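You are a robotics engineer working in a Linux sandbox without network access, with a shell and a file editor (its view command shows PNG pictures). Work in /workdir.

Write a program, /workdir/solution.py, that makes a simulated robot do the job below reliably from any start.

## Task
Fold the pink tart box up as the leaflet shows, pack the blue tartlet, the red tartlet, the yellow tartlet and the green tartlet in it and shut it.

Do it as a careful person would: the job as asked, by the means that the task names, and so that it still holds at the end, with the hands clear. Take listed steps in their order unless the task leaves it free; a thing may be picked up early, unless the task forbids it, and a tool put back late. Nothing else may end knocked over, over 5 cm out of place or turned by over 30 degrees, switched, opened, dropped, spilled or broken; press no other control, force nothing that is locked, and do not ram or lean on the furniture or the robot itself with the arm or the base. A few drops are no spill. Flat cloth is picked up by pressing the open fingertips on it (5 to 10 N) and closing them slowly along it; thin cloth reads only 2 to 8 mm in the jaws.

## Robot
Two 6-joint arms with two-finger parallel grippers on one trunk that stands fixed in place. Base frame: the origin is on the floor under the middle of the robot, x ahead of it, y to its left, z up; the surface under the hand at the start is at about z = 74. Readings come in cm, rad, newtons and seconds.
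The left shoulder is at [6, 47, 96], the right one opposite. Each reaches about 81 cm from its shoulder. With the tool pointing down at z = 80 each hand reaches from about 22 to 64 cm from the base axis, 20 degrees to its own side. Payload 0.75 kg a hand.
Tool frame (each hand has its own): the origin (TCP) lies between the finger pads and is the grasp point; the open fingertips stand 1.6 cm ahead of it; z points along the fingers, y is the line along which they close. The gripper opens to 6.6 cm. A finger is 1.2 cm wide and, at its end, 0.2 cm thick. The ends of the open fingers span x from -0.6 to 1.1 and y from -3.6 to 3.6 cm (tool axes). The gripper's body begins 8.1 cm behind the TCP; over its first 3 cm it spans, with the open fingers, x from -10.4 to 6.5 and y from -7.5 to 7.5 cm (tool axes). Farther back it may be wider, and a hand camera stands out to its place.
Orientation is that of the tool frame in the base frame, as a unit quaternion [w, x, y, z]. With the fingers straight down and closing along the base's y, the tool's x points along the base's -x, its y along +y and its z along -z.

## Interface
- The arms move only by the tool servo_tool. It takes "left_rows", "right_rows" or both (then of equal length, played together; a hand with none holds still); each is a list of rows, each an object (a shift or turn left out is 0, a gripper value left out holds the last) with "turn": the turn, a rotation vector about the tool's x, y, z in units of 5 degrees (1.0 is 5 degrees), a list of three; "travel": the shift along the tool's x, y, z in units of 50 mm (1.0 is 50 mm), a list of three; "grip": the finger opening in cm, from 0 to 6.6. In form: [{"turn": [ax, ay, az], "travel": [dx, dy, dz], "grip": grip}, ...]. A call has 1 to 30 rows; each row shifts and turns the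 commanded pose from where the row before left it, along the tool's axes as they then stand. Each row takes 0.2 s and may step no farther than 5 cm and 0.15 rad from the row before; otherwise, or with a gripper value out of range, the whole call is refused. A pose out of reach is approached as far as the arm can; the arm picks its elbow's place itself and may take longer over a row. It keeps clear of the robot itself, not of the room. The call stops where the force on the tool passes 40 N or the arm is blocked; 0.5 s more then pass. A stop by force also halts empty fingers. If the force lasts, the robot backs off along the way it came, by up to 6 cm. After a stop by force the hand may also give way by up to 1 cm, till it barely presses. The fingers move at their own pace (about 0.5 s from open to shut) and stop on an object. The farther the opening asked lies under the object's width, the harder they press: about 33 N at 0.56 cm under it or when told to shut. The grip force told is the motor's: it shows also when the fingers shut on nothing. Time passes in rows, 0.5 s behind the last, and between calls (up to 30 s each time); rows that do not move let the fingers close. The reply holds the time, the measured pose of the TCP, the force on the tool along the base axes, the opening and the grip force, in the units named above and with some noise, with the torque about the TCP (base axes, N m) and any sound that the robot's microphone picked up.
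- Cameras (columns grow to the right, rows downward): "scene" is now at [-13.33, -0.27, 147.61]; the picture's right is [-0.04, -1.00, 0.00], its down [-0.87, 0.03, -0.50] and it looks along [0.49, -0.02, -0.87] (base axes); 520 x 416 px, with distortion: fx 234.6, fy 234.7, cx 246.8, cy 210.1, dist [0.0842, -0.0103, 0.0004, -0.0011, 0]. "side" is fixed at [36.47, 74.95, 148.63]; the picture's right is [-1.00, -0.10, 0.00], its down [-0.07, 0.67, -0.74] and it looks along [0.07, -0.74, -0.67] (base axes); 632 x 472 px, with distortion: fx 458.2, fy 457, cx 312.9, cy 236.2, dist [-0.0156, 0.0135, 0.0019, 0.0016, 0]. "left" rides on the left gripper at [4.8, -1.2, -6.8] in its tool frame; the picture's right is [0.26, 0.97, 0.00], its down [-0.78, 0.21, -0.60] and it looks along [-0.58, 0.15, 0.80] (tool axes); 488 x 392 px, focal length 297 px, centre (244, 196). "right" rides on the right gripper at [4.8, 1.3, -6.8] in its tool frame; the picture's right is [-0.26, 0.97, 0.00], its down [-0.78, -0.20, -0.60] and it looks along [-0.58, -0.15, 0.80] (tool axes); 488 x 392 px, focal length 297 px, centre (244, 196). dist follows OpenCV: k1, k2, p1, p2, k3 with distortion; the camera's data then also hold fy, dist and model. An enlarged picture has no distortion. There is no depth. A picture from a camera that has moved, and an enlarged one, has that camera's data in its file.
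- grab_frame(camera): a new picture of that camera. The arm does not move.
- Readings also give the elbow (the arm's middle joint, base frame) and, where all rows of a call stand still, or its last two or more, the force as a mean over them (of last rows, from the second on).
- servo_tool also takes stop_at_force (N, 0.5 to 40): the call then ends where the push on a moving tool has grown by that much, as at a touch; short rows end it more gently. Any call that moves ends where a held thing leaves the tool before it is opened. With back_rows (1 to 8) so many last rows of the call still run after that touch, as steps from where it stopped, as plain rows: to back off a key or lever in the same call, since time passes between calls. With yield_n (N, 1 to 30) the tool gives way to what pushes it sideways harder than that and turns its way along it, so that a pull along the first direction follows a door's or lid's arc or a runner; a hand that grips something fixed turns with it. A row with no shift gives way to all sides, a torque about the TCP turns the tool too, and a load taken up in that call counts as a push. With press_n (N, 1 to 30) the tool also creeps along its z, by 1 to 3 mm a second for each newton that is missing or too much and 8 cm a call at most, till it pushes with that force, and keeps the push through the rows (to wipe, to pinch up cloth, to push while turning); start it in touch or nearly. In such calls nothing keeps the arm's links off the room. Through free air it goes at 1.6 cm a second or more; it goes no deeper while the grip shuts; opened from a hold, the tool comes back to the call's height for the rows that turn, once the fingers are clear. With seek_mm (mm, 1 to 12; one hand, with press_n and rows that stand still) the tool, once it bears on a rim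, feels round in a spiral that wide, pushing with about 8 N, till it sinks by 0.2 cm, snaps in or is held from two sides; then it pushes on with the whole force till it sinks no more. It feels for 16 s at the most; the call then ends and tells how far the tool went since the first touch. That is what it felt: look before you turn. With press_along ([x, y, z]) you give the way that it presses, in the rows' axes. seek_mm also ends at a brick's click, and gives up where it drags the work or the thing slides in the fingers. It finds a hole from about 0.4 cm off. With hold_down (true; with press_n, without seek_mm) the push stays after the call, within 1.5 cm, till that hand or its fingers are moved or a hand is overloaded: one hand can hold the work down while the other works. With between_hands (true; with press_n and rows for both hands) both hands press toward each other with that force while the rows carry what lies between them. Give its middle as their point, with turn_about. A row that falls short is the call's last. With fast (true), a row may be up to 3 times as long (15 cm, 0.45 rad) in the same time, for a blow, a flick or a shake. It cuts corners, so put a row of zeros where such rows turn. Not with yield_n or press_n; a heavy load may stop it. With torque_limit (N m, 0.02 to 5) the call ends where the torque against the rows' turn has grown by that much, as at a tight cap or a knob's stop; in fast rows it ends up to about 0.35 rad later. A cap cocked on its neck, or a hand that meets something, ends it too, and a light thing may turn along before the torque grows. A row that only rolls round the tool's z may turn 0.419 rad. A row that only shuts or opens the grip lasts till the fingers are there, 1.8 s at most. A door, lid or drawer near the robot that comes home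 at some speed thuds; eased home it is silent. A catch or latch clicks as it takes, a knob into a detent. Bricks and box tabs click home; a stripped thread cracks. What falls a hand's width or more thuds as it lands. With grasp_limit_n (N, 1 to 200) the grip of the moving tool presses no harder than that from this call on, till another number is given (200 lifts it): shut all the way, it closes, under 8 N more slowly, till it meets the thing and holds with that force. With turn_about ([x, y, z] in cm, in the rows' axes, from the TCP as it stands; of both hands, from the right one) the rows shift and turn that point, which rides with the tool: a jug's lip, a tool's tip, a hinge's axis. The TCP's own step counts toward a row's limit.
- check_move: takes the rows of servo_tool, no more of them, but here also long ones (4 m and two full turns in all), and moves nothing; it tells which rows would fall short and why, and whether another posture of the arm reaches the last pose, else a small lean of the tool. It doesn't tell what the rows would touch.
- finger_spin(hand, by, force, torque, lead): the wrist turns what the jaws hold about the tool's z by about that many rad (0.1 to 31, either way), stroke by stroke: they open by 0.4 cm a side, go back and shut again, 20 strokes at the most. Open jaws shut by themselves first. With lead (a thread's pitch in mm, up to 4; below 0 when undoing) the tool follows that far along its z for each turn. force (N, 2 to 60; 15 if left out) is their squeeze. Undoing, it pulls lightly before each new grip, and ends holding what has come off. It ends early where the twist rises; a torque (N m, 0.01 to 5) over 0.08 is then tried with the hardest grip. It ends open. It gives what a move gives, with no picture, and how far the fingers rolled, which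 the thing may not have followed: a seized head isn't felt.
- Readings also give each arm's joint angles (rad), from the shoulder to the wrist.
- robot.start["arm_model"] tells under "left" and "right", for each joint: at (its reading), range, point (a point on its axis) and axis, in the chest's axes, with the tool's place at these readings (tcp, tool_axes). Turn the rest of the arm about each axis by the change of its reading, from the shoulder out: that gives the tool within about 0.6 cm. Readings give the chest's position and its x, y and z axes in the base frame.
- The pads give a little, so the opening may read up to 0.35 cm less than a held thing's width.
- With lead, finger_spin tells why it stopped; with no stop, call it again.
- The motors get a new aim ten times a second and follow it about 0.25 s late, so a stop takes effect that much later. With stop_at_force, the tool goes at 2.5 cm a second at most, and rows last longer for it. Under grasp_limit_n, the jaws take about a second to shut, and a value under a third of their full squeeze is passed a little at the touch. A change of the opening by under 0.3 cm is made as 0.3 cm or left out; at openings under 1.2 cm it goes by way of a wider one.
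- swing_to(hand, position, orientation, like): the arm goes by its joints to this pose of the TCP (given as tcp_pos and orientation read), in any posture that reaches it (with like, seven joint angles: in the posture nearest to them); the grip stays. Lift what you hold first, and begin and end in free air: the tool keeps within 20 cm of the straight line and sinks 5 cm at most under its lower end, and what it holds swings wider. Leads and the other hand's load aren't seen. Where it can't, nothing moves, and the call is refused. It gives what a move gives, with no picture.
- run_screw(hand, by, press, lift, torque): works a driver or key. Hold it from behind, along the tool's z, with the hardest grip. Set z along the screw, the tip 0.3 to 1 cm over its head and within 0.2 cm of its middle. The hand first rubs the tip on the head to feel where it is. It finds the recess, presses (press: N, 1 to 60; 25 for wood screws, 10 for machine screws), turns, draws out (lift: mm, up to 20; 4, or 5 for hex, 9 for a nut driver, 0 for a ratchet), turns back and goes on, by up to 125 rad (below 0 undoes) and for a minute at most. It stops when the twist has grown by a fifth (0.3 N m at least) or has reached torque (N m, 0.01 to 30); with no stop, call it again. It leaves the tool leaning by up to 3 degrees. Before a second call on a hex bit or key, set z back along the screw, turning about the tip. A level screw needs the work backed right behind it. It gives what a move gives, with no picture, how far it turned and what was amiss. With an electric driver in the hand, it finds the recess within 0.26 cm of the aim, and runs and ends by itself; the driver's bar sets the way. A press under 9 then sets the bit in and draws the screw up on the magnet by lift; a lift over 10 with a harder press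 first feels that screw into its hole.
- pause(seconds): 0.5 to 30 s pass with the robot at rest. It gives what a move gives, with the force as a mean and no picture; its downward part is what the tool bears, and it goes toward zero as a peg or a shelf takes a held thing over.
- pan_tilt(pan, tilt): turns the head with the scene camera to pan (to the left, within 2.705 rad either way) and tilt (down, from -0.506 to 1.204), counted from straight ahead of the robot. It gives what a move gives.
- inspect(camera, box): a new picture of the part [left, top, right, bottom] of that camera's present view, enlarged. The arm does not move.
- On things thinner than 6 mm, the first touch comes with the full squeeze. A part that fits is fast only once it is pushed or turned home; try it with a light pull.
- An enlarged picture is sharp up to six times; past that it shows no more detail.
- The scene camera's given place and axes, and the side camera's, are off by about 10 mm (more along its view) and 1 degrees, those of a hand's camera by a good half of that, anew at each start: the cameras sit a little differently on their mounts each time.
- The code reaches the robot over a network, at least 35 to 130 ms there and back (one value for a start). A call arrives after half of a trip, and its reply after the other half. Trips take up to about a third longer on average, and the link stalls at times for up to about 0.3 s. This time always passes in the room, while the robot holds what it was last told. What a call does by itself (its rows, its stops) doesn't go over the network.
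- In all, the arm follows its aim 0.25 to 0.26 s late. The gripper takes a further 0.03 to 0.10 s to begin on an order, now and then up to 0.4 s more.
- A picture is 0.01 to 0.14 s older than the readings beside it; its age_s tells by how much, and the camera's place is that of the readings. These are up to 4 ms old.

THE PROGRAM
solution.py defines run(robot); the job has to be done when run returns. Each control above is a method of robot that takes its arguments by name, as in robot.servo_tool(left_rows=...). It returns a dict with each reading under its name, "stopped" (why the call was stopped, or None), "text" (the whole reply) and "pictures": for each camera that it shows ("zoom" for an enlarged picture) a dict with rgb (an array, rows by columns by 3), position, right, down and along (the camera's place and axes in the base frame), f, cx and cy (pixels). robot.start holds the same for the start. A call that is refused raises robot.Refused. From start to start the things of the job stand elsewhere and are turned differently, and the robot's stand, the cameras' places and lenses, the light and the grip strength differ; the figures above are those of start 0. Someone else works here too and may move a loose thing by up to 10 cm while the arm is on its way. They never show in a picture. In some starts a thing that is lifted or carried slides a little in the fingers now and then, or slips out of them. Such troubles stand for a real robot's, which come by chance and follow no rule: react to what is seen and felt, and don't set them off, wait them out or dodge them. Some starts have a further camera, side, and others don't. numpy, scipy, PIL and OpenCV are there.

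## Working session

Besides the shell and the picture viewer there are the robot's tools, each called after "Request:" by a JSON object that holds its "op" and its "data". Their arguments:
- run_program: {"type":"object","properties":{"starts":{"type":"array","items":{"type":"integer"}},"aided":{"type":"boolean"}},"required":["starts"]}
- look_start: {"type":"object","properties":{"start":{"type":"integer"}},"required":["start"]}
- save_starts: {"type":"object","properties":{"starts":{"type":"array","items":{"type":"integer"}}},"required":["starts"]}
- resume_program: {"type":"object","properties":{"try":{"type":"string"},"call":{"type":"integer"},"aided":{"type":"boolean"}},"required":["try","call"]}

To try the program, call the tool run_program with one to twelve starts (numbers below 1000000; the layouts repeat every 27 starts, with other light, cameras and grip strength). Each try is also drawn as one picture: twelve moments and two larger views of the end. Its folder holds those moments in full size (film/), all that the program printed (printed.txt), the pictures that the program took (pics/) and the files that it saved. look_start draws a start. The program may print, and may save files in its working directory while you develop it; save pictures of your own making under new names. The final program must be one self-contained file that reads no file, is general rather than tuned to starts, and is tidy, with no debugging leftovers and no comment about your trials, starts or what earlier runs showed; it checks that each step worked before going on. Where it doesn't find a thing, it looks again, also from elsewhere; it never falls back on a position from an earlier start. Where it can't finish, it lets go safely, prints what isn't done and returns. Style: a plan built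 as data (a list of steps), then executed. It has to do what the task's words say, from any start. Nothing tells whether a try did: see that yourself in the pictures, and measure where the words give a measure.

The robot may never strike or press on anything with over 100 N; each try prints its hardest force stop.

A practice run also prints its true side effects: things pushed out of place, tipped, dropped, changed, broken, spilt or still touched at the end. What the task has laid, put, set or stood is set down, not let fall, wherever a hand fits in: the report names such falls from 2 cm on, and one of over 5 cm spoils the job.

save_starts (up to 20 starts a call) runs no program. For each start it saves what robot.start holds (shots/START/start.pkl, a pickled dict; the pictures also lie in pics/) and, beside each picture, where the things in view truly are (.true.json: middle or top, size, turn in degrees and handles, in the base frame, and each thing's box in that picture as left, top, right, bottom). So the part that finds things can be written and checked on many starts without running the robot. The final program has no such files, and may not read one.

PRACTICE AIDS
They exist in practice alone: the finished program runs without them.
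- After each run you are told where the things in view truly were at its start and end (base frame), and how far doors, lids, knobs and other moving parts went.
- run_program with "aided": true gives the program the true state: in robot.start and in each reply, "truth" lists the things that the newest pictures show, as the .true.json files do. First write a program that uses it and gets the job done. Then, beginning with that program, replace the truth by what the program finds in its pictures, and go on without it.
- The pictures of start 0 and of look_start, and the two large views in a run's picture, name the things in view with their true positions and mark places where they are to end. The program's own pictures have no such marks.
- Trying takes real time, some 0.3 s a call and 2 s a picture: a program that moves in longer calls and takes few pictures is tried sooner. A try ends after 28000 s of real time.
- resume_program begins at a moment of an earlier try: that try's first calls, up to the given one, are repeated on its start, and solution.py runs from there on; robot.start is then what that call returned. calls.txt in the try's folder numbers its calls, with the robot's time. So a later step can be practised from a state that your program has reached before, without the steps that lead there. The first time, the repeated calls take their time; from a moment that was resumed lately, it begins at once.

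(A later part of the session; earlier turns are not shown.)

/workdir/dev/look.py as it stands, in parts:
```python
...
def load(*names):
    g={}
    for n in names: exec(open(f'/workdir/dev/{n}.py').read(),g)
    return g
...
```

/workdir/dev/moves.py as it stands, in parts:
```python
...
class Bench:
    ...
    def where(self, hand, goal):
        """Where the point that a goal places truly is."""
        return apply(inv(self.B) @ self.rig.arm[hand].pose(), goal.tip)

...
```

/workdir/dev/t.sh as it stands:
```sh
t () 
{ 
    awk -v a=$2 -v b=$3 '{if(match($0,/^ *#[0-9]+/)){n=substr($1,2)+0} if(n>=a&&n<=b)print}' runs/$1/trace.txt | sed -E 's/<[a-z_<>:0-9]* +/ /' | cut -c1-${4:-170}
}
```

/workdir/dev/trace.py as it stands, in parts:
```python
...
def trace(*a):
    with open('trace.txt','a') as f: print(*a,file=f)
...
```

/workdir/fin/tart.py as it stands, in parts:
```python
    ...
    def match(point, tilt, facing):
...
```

```bash
cd /workdir; . dev/t.sh; t 058_start19 268 290 190; echo; t 058_start25 276 296 190; echo; t 058_start25 412 426 190
```

```text
#268 plant:976 L -0.2,1.5,0.5 e-0.2,-0.0,0.1 g0.00 P14 F19 | box=39.5,-4.2,0 
#269 look 39.3,-4.0,0.4 v191/13 err -0.20,0.22,0.4   0.2s
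   choose (0, 0, 0) [ 2.5  2.2 13.4 13.9  2.4  0.7 24.5 20.2]
#270 travel:944 R 0.0,-17.0,10.4 e0.0,0.0,-0.0 g6.56 P0 F8 |  
#271 hover:971 R 0.0,-16.9,1.3 e0.0,0.2,0.2 g6.56 P0 F4 |  
#272 settle:717 R -0.2,-17.1,1.0 e-0.2,0.0,-0.1 g6.56 P0 F3 |  
#273 settle:717 R 0.2,-17.1,1.5 e0.2,0.0,0.4 g6.56 P0 F5 |  
#274 settle:717 R 0.2,-17.0,1.1 e0.2,0.0,0.0 g6.56 P0 F6 |  
#275 pry:1112 R 0.2,-16.9,0.2 e0.2,-0.6,0.1 g6.59 P10 F23 |  
#276 pry:1114 R 0.2,-16.8,0.4 e0.2,-0.5,0.0 g6.35 P10 F23 | iw=2 wt=2 
#277 pry:1114 R 0.2,-16.7,0.7 e0.2,-0.4,-0.0 g6.29 P10 F22 | iw=6 wt=6 
#278 pry:1114 R 0.2,-16.3,1.8 e0.2,-0.4,-0.0 g6.18 P10 F27 | iw=19 wt=15 
#279 pry:1115 | iw=20 wt=14 
#280 pry:1117 R 0.2,-16.4,1.9 e0.2,0.3,0.1 g6.59 P1 F11 | iw=6 wt=0 
#281 pry:1118 R 0.2,-16.9,0.3 e0.2,0.2,0.1 g6.59 P0 F9 |  
#282 raise_front:1227 R 0.1,-16.8,0.4 e0.1,-0.9,0.1 g6.18 P0 F25 | iw=8 wt=1 
   #283 servo_tool ['stopped in row 3 (left hand): the force on the tool passed its limit at 40 N (the readings are from after the stop); the commanded pose is now the measured one']
   FAILED a move was cut short: stopped in row 3 (left hand): the force on the tool passed its limit at 40 N (the readings are from after the stop); the commanded pose is now the measured on
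#283 raise_front:1228 R 0.2,-17.0,0.4 e0.0,0.0,0.0 g5.29 P0 F4 | iw=9 wt=0 nbe=93 box=39.6,-3.9,1 
#284 open_by:959 L -0.0,1.8,0.6 e0.1,-0.0,0.0 g1.51 P0 F6 R 0.4,-16.7,0.8 e0.2,0.3,0.4 g6.59 P0 F2 | iw=7 fbe=91 box=39.8,-2.8,1 
#285 ease_off:962 L 0.4,1.3,2.6 e0.2,-0.1,0.6 g1.51 P0 F11 R 0.7,-16.5,1.5 e0.0,0.2,-0.0 g6.59 P0 F7 |  
#286 open_by:959 L 0.4,1.3,2.7 e0.2,-0.1,0.7 g6.59 P0 F7 R 0.7,-16.4,1.5 e0.1,0.2,0.0 g6.59 P0 F5 |  
#287 rise:930 L 0.4,1.4,13.1 e0.2,-0.0,0.5 g6.59 P0 F5 R 0.5,-16.5,12.4 e-0.2,0.1,-0.1 g6.59 P0 F6 |  
#288 travel:944 R -7.3,-37.5,22.8 e0.0,0.2,0.3 g6.59 P0 F6 |  
#289 travel:944 L -7.1,45.8,22.8 e-0.3,0.1,0.3 g6.59 P0 F7 |  
#290 look 39.5,-2.6,0.9 v244/18 err -0.28,0.21,-0.1 frw=1 iw=7  3.7s

#276 plant:976 L -0.1,1.6,0.3 e-0.1,-0.0,-0.1 g0.00 P14 F19 | box=38.7,-3.8,1 
#277 look 39.4,-3.8,0.8 v200/26 err 0.72,-0.04,-0.2   0.2s
   choose (0, 0, 0) [ 2.6  2.2 13.6 13.4  2.4  0.7 24.8 17.6]
#278 travel:944 R 0.1,-17.3,10.3 e0.1,-0.2,-0.1 g6.59 P0 F7 |  
#279 hover:971 R 0.0,-17.0,1.0 e0.0,0.1,-0.1 g6.59 P0 F3 |  
#280 settle:717 R 0.2,-17.0,1.3 e0.2,0.1,0.2 g6.59 P0 F8 |  
#281 settle:717 R -0.2,-17.2,1.1 e-0.2,-0.1,0.0 g6.59 P0 F1 |  
#282 settle:717 R -0.1,-17.1,1.0 e-0.1,-0.0,-0.1 g6.59 P0 F8 |  
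#283 pry:1112 R 0.1,-16.9,-0.1 e0.1,-0.6,-0.2 g6.59 P10 F23 |  
#284 pry:1114 R 0.1,-16.8,0.1 e0.1,-0.5,-0.2 g6.37 P10 F24 | iw=2 wt=3 
#285 pry:1114 R 0.1,-16.7,0.5 e0.1,-0.5,-0.2 g6.34 P10 F24 | iw=6 wt=6 
#286 pry:1114 R 0.1,-16.3,1.6 e0.1,-0.4,-0.3 g6.18 P10 F31 | iw=20 wt=15 
#287 pry:1115 | iw=21 wt=14 box=38.7,-3.7,1 
#288 pry:1117 R 0.0,-16.7,1.8 e0.0,0.0,-0.1 g6.59 P1 F11 | iw=6 wt=0 ns=84 nfe=88 
#289 pry:1118 R 0.0,-17.1,0.4 e0.0,-0.1,0.2 g6.59 P0 F9 |  
#290 raise_front:1227 R 0.1,-16.9,0.1 e0.1,-1.0,-0.1 g6.14 P0 F21 | iw=5 wt=-1 
#291 raise_front:1228 R 0.6,-13.5,5.5 e0.6,0.3,1.1 g1.63 P0 F17 | iw=88 wt=3 box=38.9,-3.5,2 
#292 raise_front:1229 R 0.6,-14.0,5.5 e0.6,0.4,1.2 g0.00 P1 F11 | wt=5 
#293 raise_front:1230 R -0.2,-7.5,9.3 e-0.2,0.8,-0.1 g0.00 P2 F11 | iw=45 wt=1 
#294 raise_front:1231 |  
#295 raise_front:1233 R 0.1,-12.7,8.3 e0.1,-0.2,0.1 g3.01 P0 F7 |  
#296 raise_front:1234 R 0.3,-13.5,12.8 e0.3,-0.0,0.2 g3.01 P0 F5 |  

#412 look 40.0,-1.6,2.6 v136/7 err 0.76,-0.04,0.6  WRONG iw=95(90) 0.2s
#413 plant:976 R -2.2,15.6,0.7 e0.1,-0.2,0.2 g0.00 P14 F17 |  
#414 look 40.0,-1.7,2.5 v133/9 err 0.76,-0.07,0.5  WRONG iw=95(90) 0.3s
   choose (32, (0, 30, 90), array([-7.7 , 23.5 ,  0.14])) [ 1.3  3.7  6.4 10.3  0.6  1.7  6.4 14.4]
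#415 travel:944 L -10.1,23.3,10.5 e-0.2,0.2,-0.1 g6.40 P0 F4 |  
#416 hover:971 L -10.1,23.1,1.4 e-0.2,-0.0,0.1 g6.40 P0 F5 |  
#417 settle:717 L -9.7,22.9,1.3 e0.2,-0.2,-0.0 g6.40 P0 F3 |  
#418 settle:717 L -9.6,23.0,2.2 e0.3,-0.1,0.8 g6.40 P0 F7 |  
#419 settle:717 L -10.1,23.1,1.4 e-0.2,-0.0,0.1 g6.40 P0 F5 |  
#420 pry:1112 L -10.0,23.2,0.3 e-0.9,0.0,-0.1 g6.56 P10 F34 |  
   #421 servo_tool ['stopped in row 1 (left hand): the force on the tool passed its limit at 42 N (the readings are from after the stop); the commanded pose is now the measured one']
   FAILED a move was cut short: stopped in row 1 (left hand): the force on the tool passed its limit at 42 N (the readings are from after the stop); the commanded pose is now the measured on
#421 pry:1114 L -10.0,23.2,0.3 e0.0,0.0,0.0 g6.43 P0 F2 | box=39.2,-1.6,3 
#422 open_by:959 L -10.1,23.3,0.3 e-0.1,0.1,0.0 g6.59 P0 F7 R -2.0,15.3,0.9 e0.3,-0.2,0.2 g1.44 P0 F3 | nw=0 box=39.2,-1.8,1 
#423 ease_off:962 L -9.8,23.2,0.8 e-0.3,0.4,-0.3 g6.59 P0 F6 R -2.1,15.7,2.2 e-0.0,-0.3,-0.2 g1.47 P0 F3 | box=39.1,-1.7,0 
#424 open_by:959 L -9.8,23.2,0.8 e-0.2,0.4,-0.3 g6.59 P0 F6 R -2.0,15.9,2.6 e0.1,-0.2,0.2 g6.59 P0 F4 |  
#425 rise:930 L -9.8,23.1,12.1 e-0.3,0.2,-0.5 g6.59 P0 F5 R -2.0,15.9,13.0 e0.0,-0.2,0.1 g6.59 P0 F5 |  
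#426 travel:944 L -6.2,43.6,22.0 e-0.4,-0.1,-0.4 g6.59 P0 F5 |  
```

```bash
cd /workdir; python3 - <<'EOF'
import glob,re
for d in sorted(glob.glob('runs/05[58]_*')):
    st={}; L=[]
    for l in open(d+'/trace.txt'):
        if '|' in l:
            for k,v in re.findall(r'(\w+)=(-?\d+)(?= |$)',l.split('|')[1]): st[k]=int(v)
        m=re.match(r'#(\d+) (\w+):\d+\S* +(?:[LR] (\S+) e(\S+) g(\S+) P\d+ F(\d+))?',l)
        if m: L.append((m[2],'%d/%d/%d'%(st.get('frw',0),st.get('wt',0),st.get('iw',0)),m[3],m[4],m[5],m[6]))
    for i,x in enumerate(L):
        if x[0]=='raise_front' and L[i-1][0]!='raise_front':
            f=lambda x:'%s z%s e%s F%s'%(x[1],x[2].split(',')[2],x[3].split(',',1)[1],x[5]) if x[2] else '-'
            print(d[5:].ljust(12),' | '.join(f(y) for y in L[i-1:i+2]),'| g',L[i+2][4],L[i+3][1])
EOF
python3 - <<'EOF'
import pickle,numpy as np
D=pickle.load(open('/tmp/scanset.pkl','rb')); e=(np.arange(20)+.5)/5
def test(name,w,prior=0,show=False):
    M=[]
    for run,n,names,true,H in D:
        d=np.array([np.abs(h[0]-true).max() for h in H]); m=np.array([h[1]@w for h in H])
        if not (d<8).any(): M.append((-99,run,n,names,true)); continue
        if (d>20).any(): k=np.argmax(np.where(d>20,m,-999)); M.append((round(m[d<8].max()-m[k],1),run,n,names,true,H[k][0].round()))
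    M.sort(key=lambda x:x[0]); v=np.array([x[0] for x in M]); print(name,len(v),[(t,int((v<t).sum())) for t in(-3,0,2,5)])
    if show:
        for x in M[:show]: print('   ',*x)
test('now',np.where(e<1.2,1,-.7),show=8)
for a,b in((1,2),(1,3),(.6,2.6),(1.2,3.5),(1.5,3.9)):
    for bad in(.7,1,1.5): test(f'{a} {b} {bad}',np.interp(e,[a,b],[1,-bad]))
EOF
```

```text
055_start0   0/1/6 z0.6 e0.0,0.4 F6 | 0/1/8 z0.7 e-0.8,0.3 F25 | 2/12/65 z4.4 e-0.4,0.1 F11 | g 0.18 85/-2/15
055_start11  0/3/5 z0.4 e-0.0,0.2 F9 | 0/3/5 z0.5 e-1.0,0.1 F20 | 5/20/55 z4.5 e-0.5,0.2 F9 | g 0.19 84/3/10
055_start13  0/1/4 z0.3 e0.0,0.1 F9 | 0/0/4 z0.3 e-0.8,-0.1 F13 | 4/12/60 z4.4 e-0.6,0.1 F11 | g 0.23 79/0/20
055_start14  0/3/2 z0.3 e-0.1,0.0 F9 | 0/3/3 z0.3 e-1.0,-0.1 F13 | 6/16/56 z4.5 e-0.7,0.2 F10 | g 0.20 82/3/13
055_start15  0/1/5 z0.3 e0.0,0.1 F9 | 0/0/6 z0.4 e-0.9,-0.0 F18 | 4/11/64 z4.4 e-0.6,0.0 F10 | g 0.18 85/-2/16
055_start16  0/1/5 z0.7 e0.2,0.4 F9 | 0/0/5 z0.3 e-0.8,-0.1 F16 | 3/11/67 z4.4 e-0.5,0.1 F7 | g 0.18 82/-2/18
055_start17  0/2/6 z0.3 e-0.1,0.1 F10 | 0/1/6 z0.2 e-1.0,-0.2 F20 | 5/17/59 z4.3 e-0.5,-0.1 F12 | g 0.20 83/2/14
055_start18  0/2/5 z0.2 e-0.1,-0.0 F10 | 0/2/5 z0.3 e-0.9,-0.1 F15 | 7/16/56 z4.5 e-0.6,0.1 F11 | g 0.21 81/2/14
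055_start2   0/1/6 z0.4 e0.1,0.1 F9 | 0/0/6 z0.4 e-1.0,-0.0 F18 | 6/13/60 z4.4 e-0.7,0.0 F9 | g 0.22 83/-1/18
055_start20  0/1/6 z0.5 e0.1,0.3 F9 | 0/1/7 z0.6 e-0.9,0.2 F25 | 3/13/65 z4.4 e-0.5,0.0 F9 | g 0.23 85/-2/16
055_start6   0/4/3 z0.8 e0.3,0.6 F10 | 0/3/2 z0.4 e-0.9,-0.0 F14 | 0/5/4 z4.5 e-0.1,0.2 F8 | g 0.00 0/5/4
055_start6   0/8/8 z0.9 e0.2,0.6 F9 | 0/6/6 z0.4 e-1.0,-0.0 F13 | 6/43/30 z4.5 e-0.6,0.2 F10 | g 0.20 82/13/4
055_start7   0/1/6 z0.4 e0.0,0.1 F10 | 0/0/6 z0.4 e-0.9,0.0 F18 | 6/12/61 z4.5 e-0.5,0.2 F10 | g 0.20 85/-2/14
058_start0   0/1/7 z0.6 e-0.0,0.4 F5 | 0/1/7 z0.7 e-0.9,0.4 F28 | 2/12/66 z4.3 e-0.6,-0.1 F10 | g 0.18 83/-2/17
058_start19  0/0/6 z0.3 e0.2,0.1 F9 | 0/1/8 z0.4 e-0.9,0.1 F25 | 0/0/9 z0.4 e0.0,0.0 F4 | g 1.51 0/0/7
058_start19  0/0/12 z0.3 e0.1,0.1 F10 | 0/1/13 z0.3 e-0.9,0.1 F24 | 4/14/63 z4.2 e-0.5,-0.1 F11 | g 0.19 84/-2/16
058_start21  0/2/6 z0.3 e0.1,0.1 F9 | 0/3/7 z0.3 e-0.9,0.0 F21 | 5/15/59 z4.3 e-0.6,-0.0 F10 | g 0.20 81/2/16
058_start22  0/1/6 z0.3 e0.1,0.1 F10 | 0/1/7 z0.3 e-0.9,0.1 F22 | 4/12/63 z4.3 e-0.6,-0.0 F10 | g 0.18 83/-2/17
058_start23  0/3/4 z0.3 e-0.2,0.1 F9 | 0/2/4 z0.3 e-0.9,0.0 F15 | 9/20/51 z4.7 e-0.5,0.4 F9 | g 0.20 82/4/11
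058_start24  0/1/6 z0.4 e0.2,0.2 F10 | 0/1/8 z0.5 e-0.9,0.2 F25 | 4/12/65 z4.4 e-0.4,0.0 F11 | g 0.18 87/-3/14
058_start25  0/0/6 z0.4 e-0.1,0.2 F9 | 0/-1/5 z0.1 e-1.0,-0.1 F21 | 0/3/88 z5.5 e0.3,1.1 F17 | g 0.00 0/1/45
058_start25  0/1/45 z0.2 e-0.1,-0.0 F3 | 0/1/45 z0.1 e-0.1,-0.1 F4 | 9/6/74 z4.2 e-0.2,-0.1 F11 | g 0.19 88/-3/12
058_start26  0/1/6 z0.5 e0.1,0.3 F8 | 0/1/8 z0.6 e-0.9,0.3 F24 | 5/12/64 z4.5 e-0.5,0.2 F10 | g 0.20 84/-2/17
058_start28  0/0/7 z0.6 e-0.1,0.4 F10 | 0/-1/5 z0.4 e-0.9,0.1 F20 | 8/12/61 z4.7 e-0.3,0.4 F11 | g 0.22 87/-2/13
058_start39  0/0/6 z0.4 e0.3,0.2 F9 | 0/0/7 z0.4 e-1.0,0.1 F22 | 5/12/62 z4.4 e-0.7,0.1 F11 | g 0.21 84/-2/16
058_start47  0/0/6 z0.6 e0.1,0.4 F9 | 0/0/7 z0.7 e-0.8,0.4 F20 | 5/12/62 z4.5 e-0.6,0.2 F10 | g 0.22 78/0/24
058_start7   0/1/6 z0.4 e0.1,0.1 F9 | 0/1/7 z0.4 e-0.7,0.1 F20 | 5/14/60 z4.4 e-0.6,0.1 F10 | g 0.19 82/-1/17
now 397 [(-3, 31), (0, 38), (2, 46), (5, 53)]
    -120.7 058_start21 600 ('back wall', 'lid') [0. 2.] [21.  4.]
    -99 052_start1 554 ('back wall', 'lid') [ 0. 11.]
    -99 052_start10 651 ('back wall', 'lid') [ 0. 13.]
    -99 052_start3 645 ('back wall', 'lid') [ 0. 13.]
    -99 052_start5 611 ('back wall', 'lid') [ 0. 11.]
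    -99 055_start11 583 ('back wall', 'lid') [ 0. 15.]
    -99 055_start13 584 ('back wall', 'lid') [ 0. 12.]
    -99 055_start14 553 ('back wall', 'lid') [ 0. 14.]
1 2 0.7 397 [(-3, 25), (0, 29), (2, 33), (5, 41)]
1 2 1 397 [(-3, 26), (0, 29), (2, 34), (5, 37)]
1 2 1.5 397 [(-3, 27), (0, 30), (2, 33), (5, 36)]
1 3 0.7 397 [(-3, 25), (0, 29), (2, 34), (5, 36)]
1 3 1 397 [(-3, 25), (0, 30), (2, 34), (5, 36)]
1 3 1.5 397 [(-3, 27), (0, 30), (2, 34), (5, 36)]
0.6 2.6 0.7 397 [(-3, 25), (0, 29), (2, 34), (5, 39)]
0.6 2.6 1 397 [(-3, 25), (0, 30), (2, 33), (5, 37)]
0.6 2.6 1.5 397 [(-3, 26), (0, 30), (2, 33), (5, 37)]
1.2 3.5 0.7 397 [(-3, 25), (0, 30), (2, 36), (5, 36)]
1.2 3.5 1 397 [(-3, 26), (0, 30), (2, 36), (5, 36)]
1.2 3.5 1.5 397 [(-3, 26), (0, 30), (2, 35), (5, 36)]
1.5 3.9 0.7 397 [(-3, 25), (0, 29), (2, 36), (5, 36)]
1.5 3.9 1 397 [(-3, 26), (0, 31), (2, 36), (5, 36)]
1.5 3.9 1.5 397 [(-3, 26), (0, 31), (2, 36), (5, 36)]
```

```bash
cd /workdir; wc -l fin/*; cat dev/build.sh
```

```text
  306 fin/bench.py
  102 fin/box.py
   57 fin/calib.py
  229 fin/fold.py
    1 fin/head.py
  123 fin/kin.py
  113 fin/lid.py
  307 fin/pack.py
  136 fin/plan.py
  225 fin/rig.py
   39 fin/see.py
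  111 fin/tart.py
  105 fin/track.py
 1854 total
#!/bin/bash
# build.sh [STOP]: with a number, a traced build that ends after that step; without, the final file
cd /workdir; { for f in head kin box see track tart rig calib bench fold lid pack plan; do cat fin/$f.py; [ $f = plan ] || { echo; [ $f = head ] || echo; }; done; if [ -n "$1" ]; then echo "STOP=$1"; cat dev/trace.py; fi; } > solution.py
python3 -m py_compile solution.py
```

```bash
cd /workdir; cat fin/head.py fin/kin.py fin/box.py fin/see.py
```

```text
"""Folds the pink tart box up, packs four tartlets in it and shuts it. Lengths are in cm, forces in N."""
import re
from collections import namedtuple
from contextlib import suppress
from functools import partial
from itertools import product

import cv2
import numpy as np
from numpy.lib.stride_tricks import sliding_window_view
from scipy.ndimage import gaussian_filter1d, map_coordinates
from scipy.optimize import least_squares
from scipy.spatial import cKDTree
from scipy.spatial.distance import cdist
from scipy.spatial.transform import Rotation

SIDE = {"left": 1.0, "right": -1.0}
X, Y, UP = np.eye(3)
TABLE = 74.0


def unit(v):
    v = np.asarray(v, float)
    return v / np.linalg.norm(v)


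def rot(v):
    return cv2.Rodrigues(np.asarray(v, float))[0]


def rotvec(R):
    return Rotation.from_matrix(R).as_rotvec()


def frame(R=np.eye(3), p=(0, 0, 0)):
    T = np.eye(4)
    T[:3, :3], T[:3, 3] = R, p
    return T


def inv(T):
    return frame(T[:3, :3].T, -T[:3, :3].T @ T[:3, 3])


def apply(T, pts):
    return np.asarray(pts, float) @ T[:3, :3].T + T[:3, 3]


def wrap(a):
    return (a + np.pi) % (2 * np.pi) - np.pi


def rx(a):
    c, s = np.cos(a), np.sin(a)
    return np.array([[1, 0, 0], [0, c, -s], [0, s, c]])


def ry(a):
    c, s = np.cos(a), np.sin(a)
    return np.array([[c, 0, s], [0, 1, 0], [-s, 0, c]])


def rz(a):
    c, s = np.cos(a), np.sin(a)
    return np.array([[c, -s, 0], [s, c, 0], [0, 0, 1]])


class Kinematics:
    """Closed-form model of one arm: yaw, shoulder, elbow, forearm roll, wrist pitch, wrist roll."""
    UPPER, BEND, FORE, HAND = 30.594, 0.1974, 30.0, 19.98
    LOW = np.array([-3.054, -1.815, 0.035, -3.054, -1.832, -3.054])
    HIGH = np.array([3.054, 1.221, 3.106, 3.054, 2.199, 3.054])

    def __init__(self, hand):
        self.s = -SIDE[hand]
        self.shoulder = np.array([6.0, 47.0 * SIDE[hand], 96.0])

    def chain(self, q):
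        """Elbow, wrist and the tool's frame."""
        A = rz(self.s * q[0])
        elbow = self.shoulder + A @ ry(q[1] + self.BEND) @ [0, 0, self.UPPER]
        F = A @ ry(q[1] + q[2])
        wrist = elbow + F[:, 2] * self.FORE
        R = F @ rz(self.s * q[3]) @ ry(q[4]) @ rz(self.s * q[5])
        return elbow, wrist, frame(R, wrist + R[:, 2] * self.HAND)

    def fk(self, q):
        return self.chain(q)[2]

    def ik(self, T, near=None):
        """Joint angles for a tool frame, or None where the wrist is out of reach."""
        w = T[:3, 3] - T[:3, 2] * self.HAND - self.shoulder
        yaw, r, d = np.arctan2(w[1], w[0]), np.hypot(w[0], w[1]), np.linalg.norm(w)
        c = (d * d - self.UPPER ** 2 - self.FORE ** 2) / (2 * self.UPPER * self.FORE)
        if abs(c) > 1:
            return None
        fold = np.arccos(c)
        lean = np.arctan2(r, w[2]) - np.arctan2(self.FORE * np.sin(fold), self.UPPER + self.FORE * c)
        q1, q2 = lean - self.BEND, fold + self.BEND
        W = (rz(yaw) @ ry(q1 + q2)).T @ T[:3, :3]
        a, b, g = np.arctan2(W[1, 2], W[0, 2]), np.arccos(np.clip(W[2, 2], -1, 1)), np.arctan2(W[2, 1], -W[2, 0])
        options = [np.array([self.s * yaw, q1, q2, self.s * a, b, self.s * g]),
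                   np.array([self.s * yaw, q1, q2, self.s * wrap(a + np.pi), -b, self.s * wrap(g + np.pi)])]
        if near is None:
            return options[0]
        return min(options, key=lambda o: np.abs(o - near).sum() + 9 * np.any((o < self.LOW - 0.08) | (o > self.HIGH + 0.08)))

    def jacobian(self, q):
        T = self.fk(q)
        J = np.zeros((6, 6))
        for j in range(6):
            U = self.fk(q + 1e-5 * np.eye(6)[j])
            D = U[:3, :3] @ T[:3, :3].T
            J[:, j] = np.r_[U[:3, 3] - T[:3, 3], D[2, 1], D[0, 2], D[1, 0]] / 1e-5
        return J


def read_pose(reply, hand):
    w, x, y, z = reply[hand + "_orientation"]
    return frame(Rotation.from_quat([x, y, z, w]).as_matrix(), reply[hand + "_tcp_pos"])


def read_joints(reply, hand):
    return np.delete(np.array(reply[hand + "_joint angles"], float), 2)
CARD = 0.28
MID = CARD / 2
WING = [(7.7, 14.5), (8.7, 14.65), (9.9, 15.5), (11.3, 17.3), (12.55, 19.7), (12.55, 26.55), (7.7, 28.45)]
EAR = [(8.35, 7.82), (13.7, 7.82), (13.7, 11.7), (12.7, 13.7), (8.35, 13.7)]
HALF = ([(0, -19.87), (2.8, -19.87), (2.9, -20.19), (6.0, -20.19), (6.15, -19.87), (7.7, -19.87), (7.7, -13.86), (8.16, -13.86),
         (8.35, -13.7), (12.7, -13.7), (13.7, -11.7), (13.7, -7.82), (13.87, -7.82), (13.87, 7.82), (13.7, 7.82), (13.7, 11.7),
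         (12.7, 13.7), (8.35, 13.7), (8.16, 13.86), (7.7, 13.86)] + WING + [(7.7, 29.16), (7.2, 29.16), (6.1, 33.95), (0, 33.95)])
OUTLINE = np.array(HALF + [(-x, y) for x, y in HALF[-2:0:-1]])
WAYS = {"far": 1, "near": -1}
ENDS = {"front": -1, "back": 1}


def along_outline(polygon, step=0.5):
    """Points along an anticlockwise polygon, and the outward normals there."""
    points, normals = [], []
    for a, b in zip(polygon, np.roll(polygon, -1, 0)):
        length = np.linalg.norm(b - a)
        if length >= 0.8:
            n = int(length / step)
            points += list(a + ((np.arange(n) + 0.5) / n)[:, None] * (b - a))
            normals += [np.array([b[1] - a[1], a[0] - b[0]]) / length] * n
    return tuple(np.c_[v, np.zeros(len(v))] for v in (points, normals))


def band(half, y0, y1):
    return [(-half, y0), (half, y0), (half, y1), (-half, y1)]


class Panel:
    """A piece of the flat blank, hinged to its parent on a line through root, from which it extends along out."""

    def __init__(self, parent, root, out, corners):
        corners = np.array(corners, float)
        if cv2.contourArea(corners.astype("f4"), True) < 0:
            corners = corners[::-1]
        self.parent, self.root, self.out = parent, np.array([*root, MID]), out
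        self.corners = np.c_[corners, np.full(len(corners), MID)]
        self.width = ((self.corners - self.root) @ out).max()
        self.rim, self.rim_out = along_outline(corners, 0.6)
        normals = np.cross(np.roll(self.corners, -1, 0) - self.corners, UP)
        self.normals = np.r_[[UP, -UP], normals].astype("f4")
        self.levels = np.r_[CARD, 0, (normals * self.corners).sum(1)].astype("f4")


PANELS = {"base": Panel(None, (0, 0), Y, band(8.16, -8.16, 8.16)),
          "front wall": Panel("base", (0, -8.16), -Y, band(8.16, -13.86, -8.16)),
          "wall top": Panel("front wall", (0, -13.86), -Y, band(7.7, -14.53, -13.86)),
          "inner wall": Panel("wall top", (0, -14.53), -Y, band(7.7, -19.87, -14.53)),
          "back wall": Panel("base", (0, 8.16), Y, band(8.16, 8.16, 13.86)),
          "lid": Panel("back wall", (0, 13.86), Y, band(7.7, 13.86, 29.16)),
          "flap": Panel("lid", (0, 29.16), Y, [(-7.2, 29.16), (7.2, 29.16), (6.1, 33.95), (-6.1, 33.95)]),
          **{f"{way} side": Panel("base", (s * 8.16, 0), s * X, np.array(band(2.855, -7.82, 7.82)) + (s * 11.015, 0)) for way, s in WAYS.items()},
          **{f"{way} {end} ear": Panel(f"{way} side", (0, e * 7.82), e * Y, np.array(EAR) * (s, e)) for way, s in WAYS.items() for end, e in ENDS.items()},
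          **{f"{way} wing": Panel("lid", (s * 7.7, 0), s * X, np.array(WING) * (s, 1)) for way, s in WAYS.items()}}
HINGES = list(PANELS)[1:]


def printed_faces(name):
    """Which faces of a panel are pink: the two large ones and the folds, but not the cut edges."""
    panel = PANELS[name]
    middles = (panel.corners + np.roll(panel.corners, -1, 0)) / 2
    hinged = [other for other in map(PANELS.get, HINGES) if other is panel or other.parent == name]
    return np.r_[True, True, np.any([np.abs((middles - other.root) @ other.out) < 0.01 for other in hinged], 0)]


PRINTED = {name: printed_faces(name) for name in PANELS}


class Box:
    """The box's place and its hinges' angles in degrees. Its y runs to the lid and its x away from the robot."""

    def __init__(self, x, y, yaw, angle=None):
        self.place = np.array([x, y, yaw], float)
        self.angle = dict(angle or dict.fromkeys(HINGES, 0.0))
        self.frame = frame(rz(yaw) @ np.diag([np.sign(np.cos(yaw)), 1, 1]), [x, y, TABLE])

    def bent(self, angles):
        return Box(*self.place, {**self.angle, **angles})

    def frames(self):
        frames = {"base": self.frame}
        for name in HINGES:
            panel = PANELS[name]
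            R = rot(np.array([panel.out[1], -panel.out[0], 0]) * np.radians(self.angle[name]))
            frames[name] = frames[panel.parent] @ frame(R, panel.root - R @ panel.root)
        return frames

    def lowest(self):
        return min(apply(T, PANELS[name].corners)[:, 2].min() for name, T in self.frames().items())

    def cast(self, eye, rays):
        """For each ray the number of the panel that it meets first (-1 for none), and whether on a printed face."""
        depth, hit, face = np.full(len(rays), np.inf), np.full(len(rays), -1), np.zeros(len(rays), bool)
        for i, (name, T) in enumerate(self.frames().items()):
            panel = PANELS[name]
            slope = (panel.normals @ T[:3, :3].T @ rays.T).astype("f4") + 1e-9
            t = (panel.levels - panel.normals @ apply(inv(T), eye)).astype("f4")[:, None] / slope
            enter = np.where(slope < 0, t, -np.inf)
            first = enter.max(0)
            nearer = (first < np.where(slope > 0, t, np.inf).min(0)) & (first < depth)
            depth[nearer], hit[nearer], face[nearer] = first[nearer], i, PRINTED[name][enter[:, nearer].argmax(0)]
        return hit, face
PINK = np.array([0.26, 0.1])


def camera_frame(picture):
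    u, _, v = np.linalg.svd(np.c_[picture["right"], picture["down"], picture["along"]])
    return frame(u @ v, picture["position"])


def project(picture, T, points):
    """Pixels and depths of points, T taking them into the camera's frame."""
    P = apply(T, points)
    z = np.maximum(P[..., 2], 1e-3)
    return np.stack([P[..., 0] / z * picture["f"] + picture["cx"], P[..., 1] / z * picture["f"] + picture["cy"]], -1), P[..., 2]


def tints(picture):
    """The logarithms of red and of blue over green, counted from those of the table; zero on what is nearly black."""
    if "tint" not in picture:
        f = cv2.GaussianBlur(picture["rgb"].astype("f4"), (0, 0), 1.0) + 8
        tint = np.log(f[..., ::2] / f[..., 1:2])
        plain = (np.abs(tint - (0.13, -0.21)) < 0.16).all(-1) & (f[..., 1] > 80)
        enough = plain.mean() > 0.02
        picture["table"] = np.median(f[plain, 1]) - 8 if enough else 130
        picture["tint"] = ((tint - (np.median(tint[plain], 0) if enough else (0.13, -0.21))) * (f.max(-1, keepdims=True) > 55)).astype("f4")
    return picture["tint"]


def lightness(picture):
    """The brightness of each pixel as a share of the table's."""
    tints(picture)
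    return picture["rgb"][..., 1].astype("f4") / np.float32(picture["table"])


def top_view(picture, image, corner, size, z, step):
    """An image resampled on a level plane; rows run along x and columns along y."""
    x, y = np.mgrid[:size[0]:step, :size[1]:step]
    uv, depth = project(picture, inv(picture["frame"]), np.stack([x + corner[0], y + corner[1], x * 0 + z], -1))
    uv[depth < 1] = -9
    return cv2.remap(image.astype("f4"), np.clip(uv, -9, 9999).astype("f4"), None, cv2.INTER_LINEAR)
```

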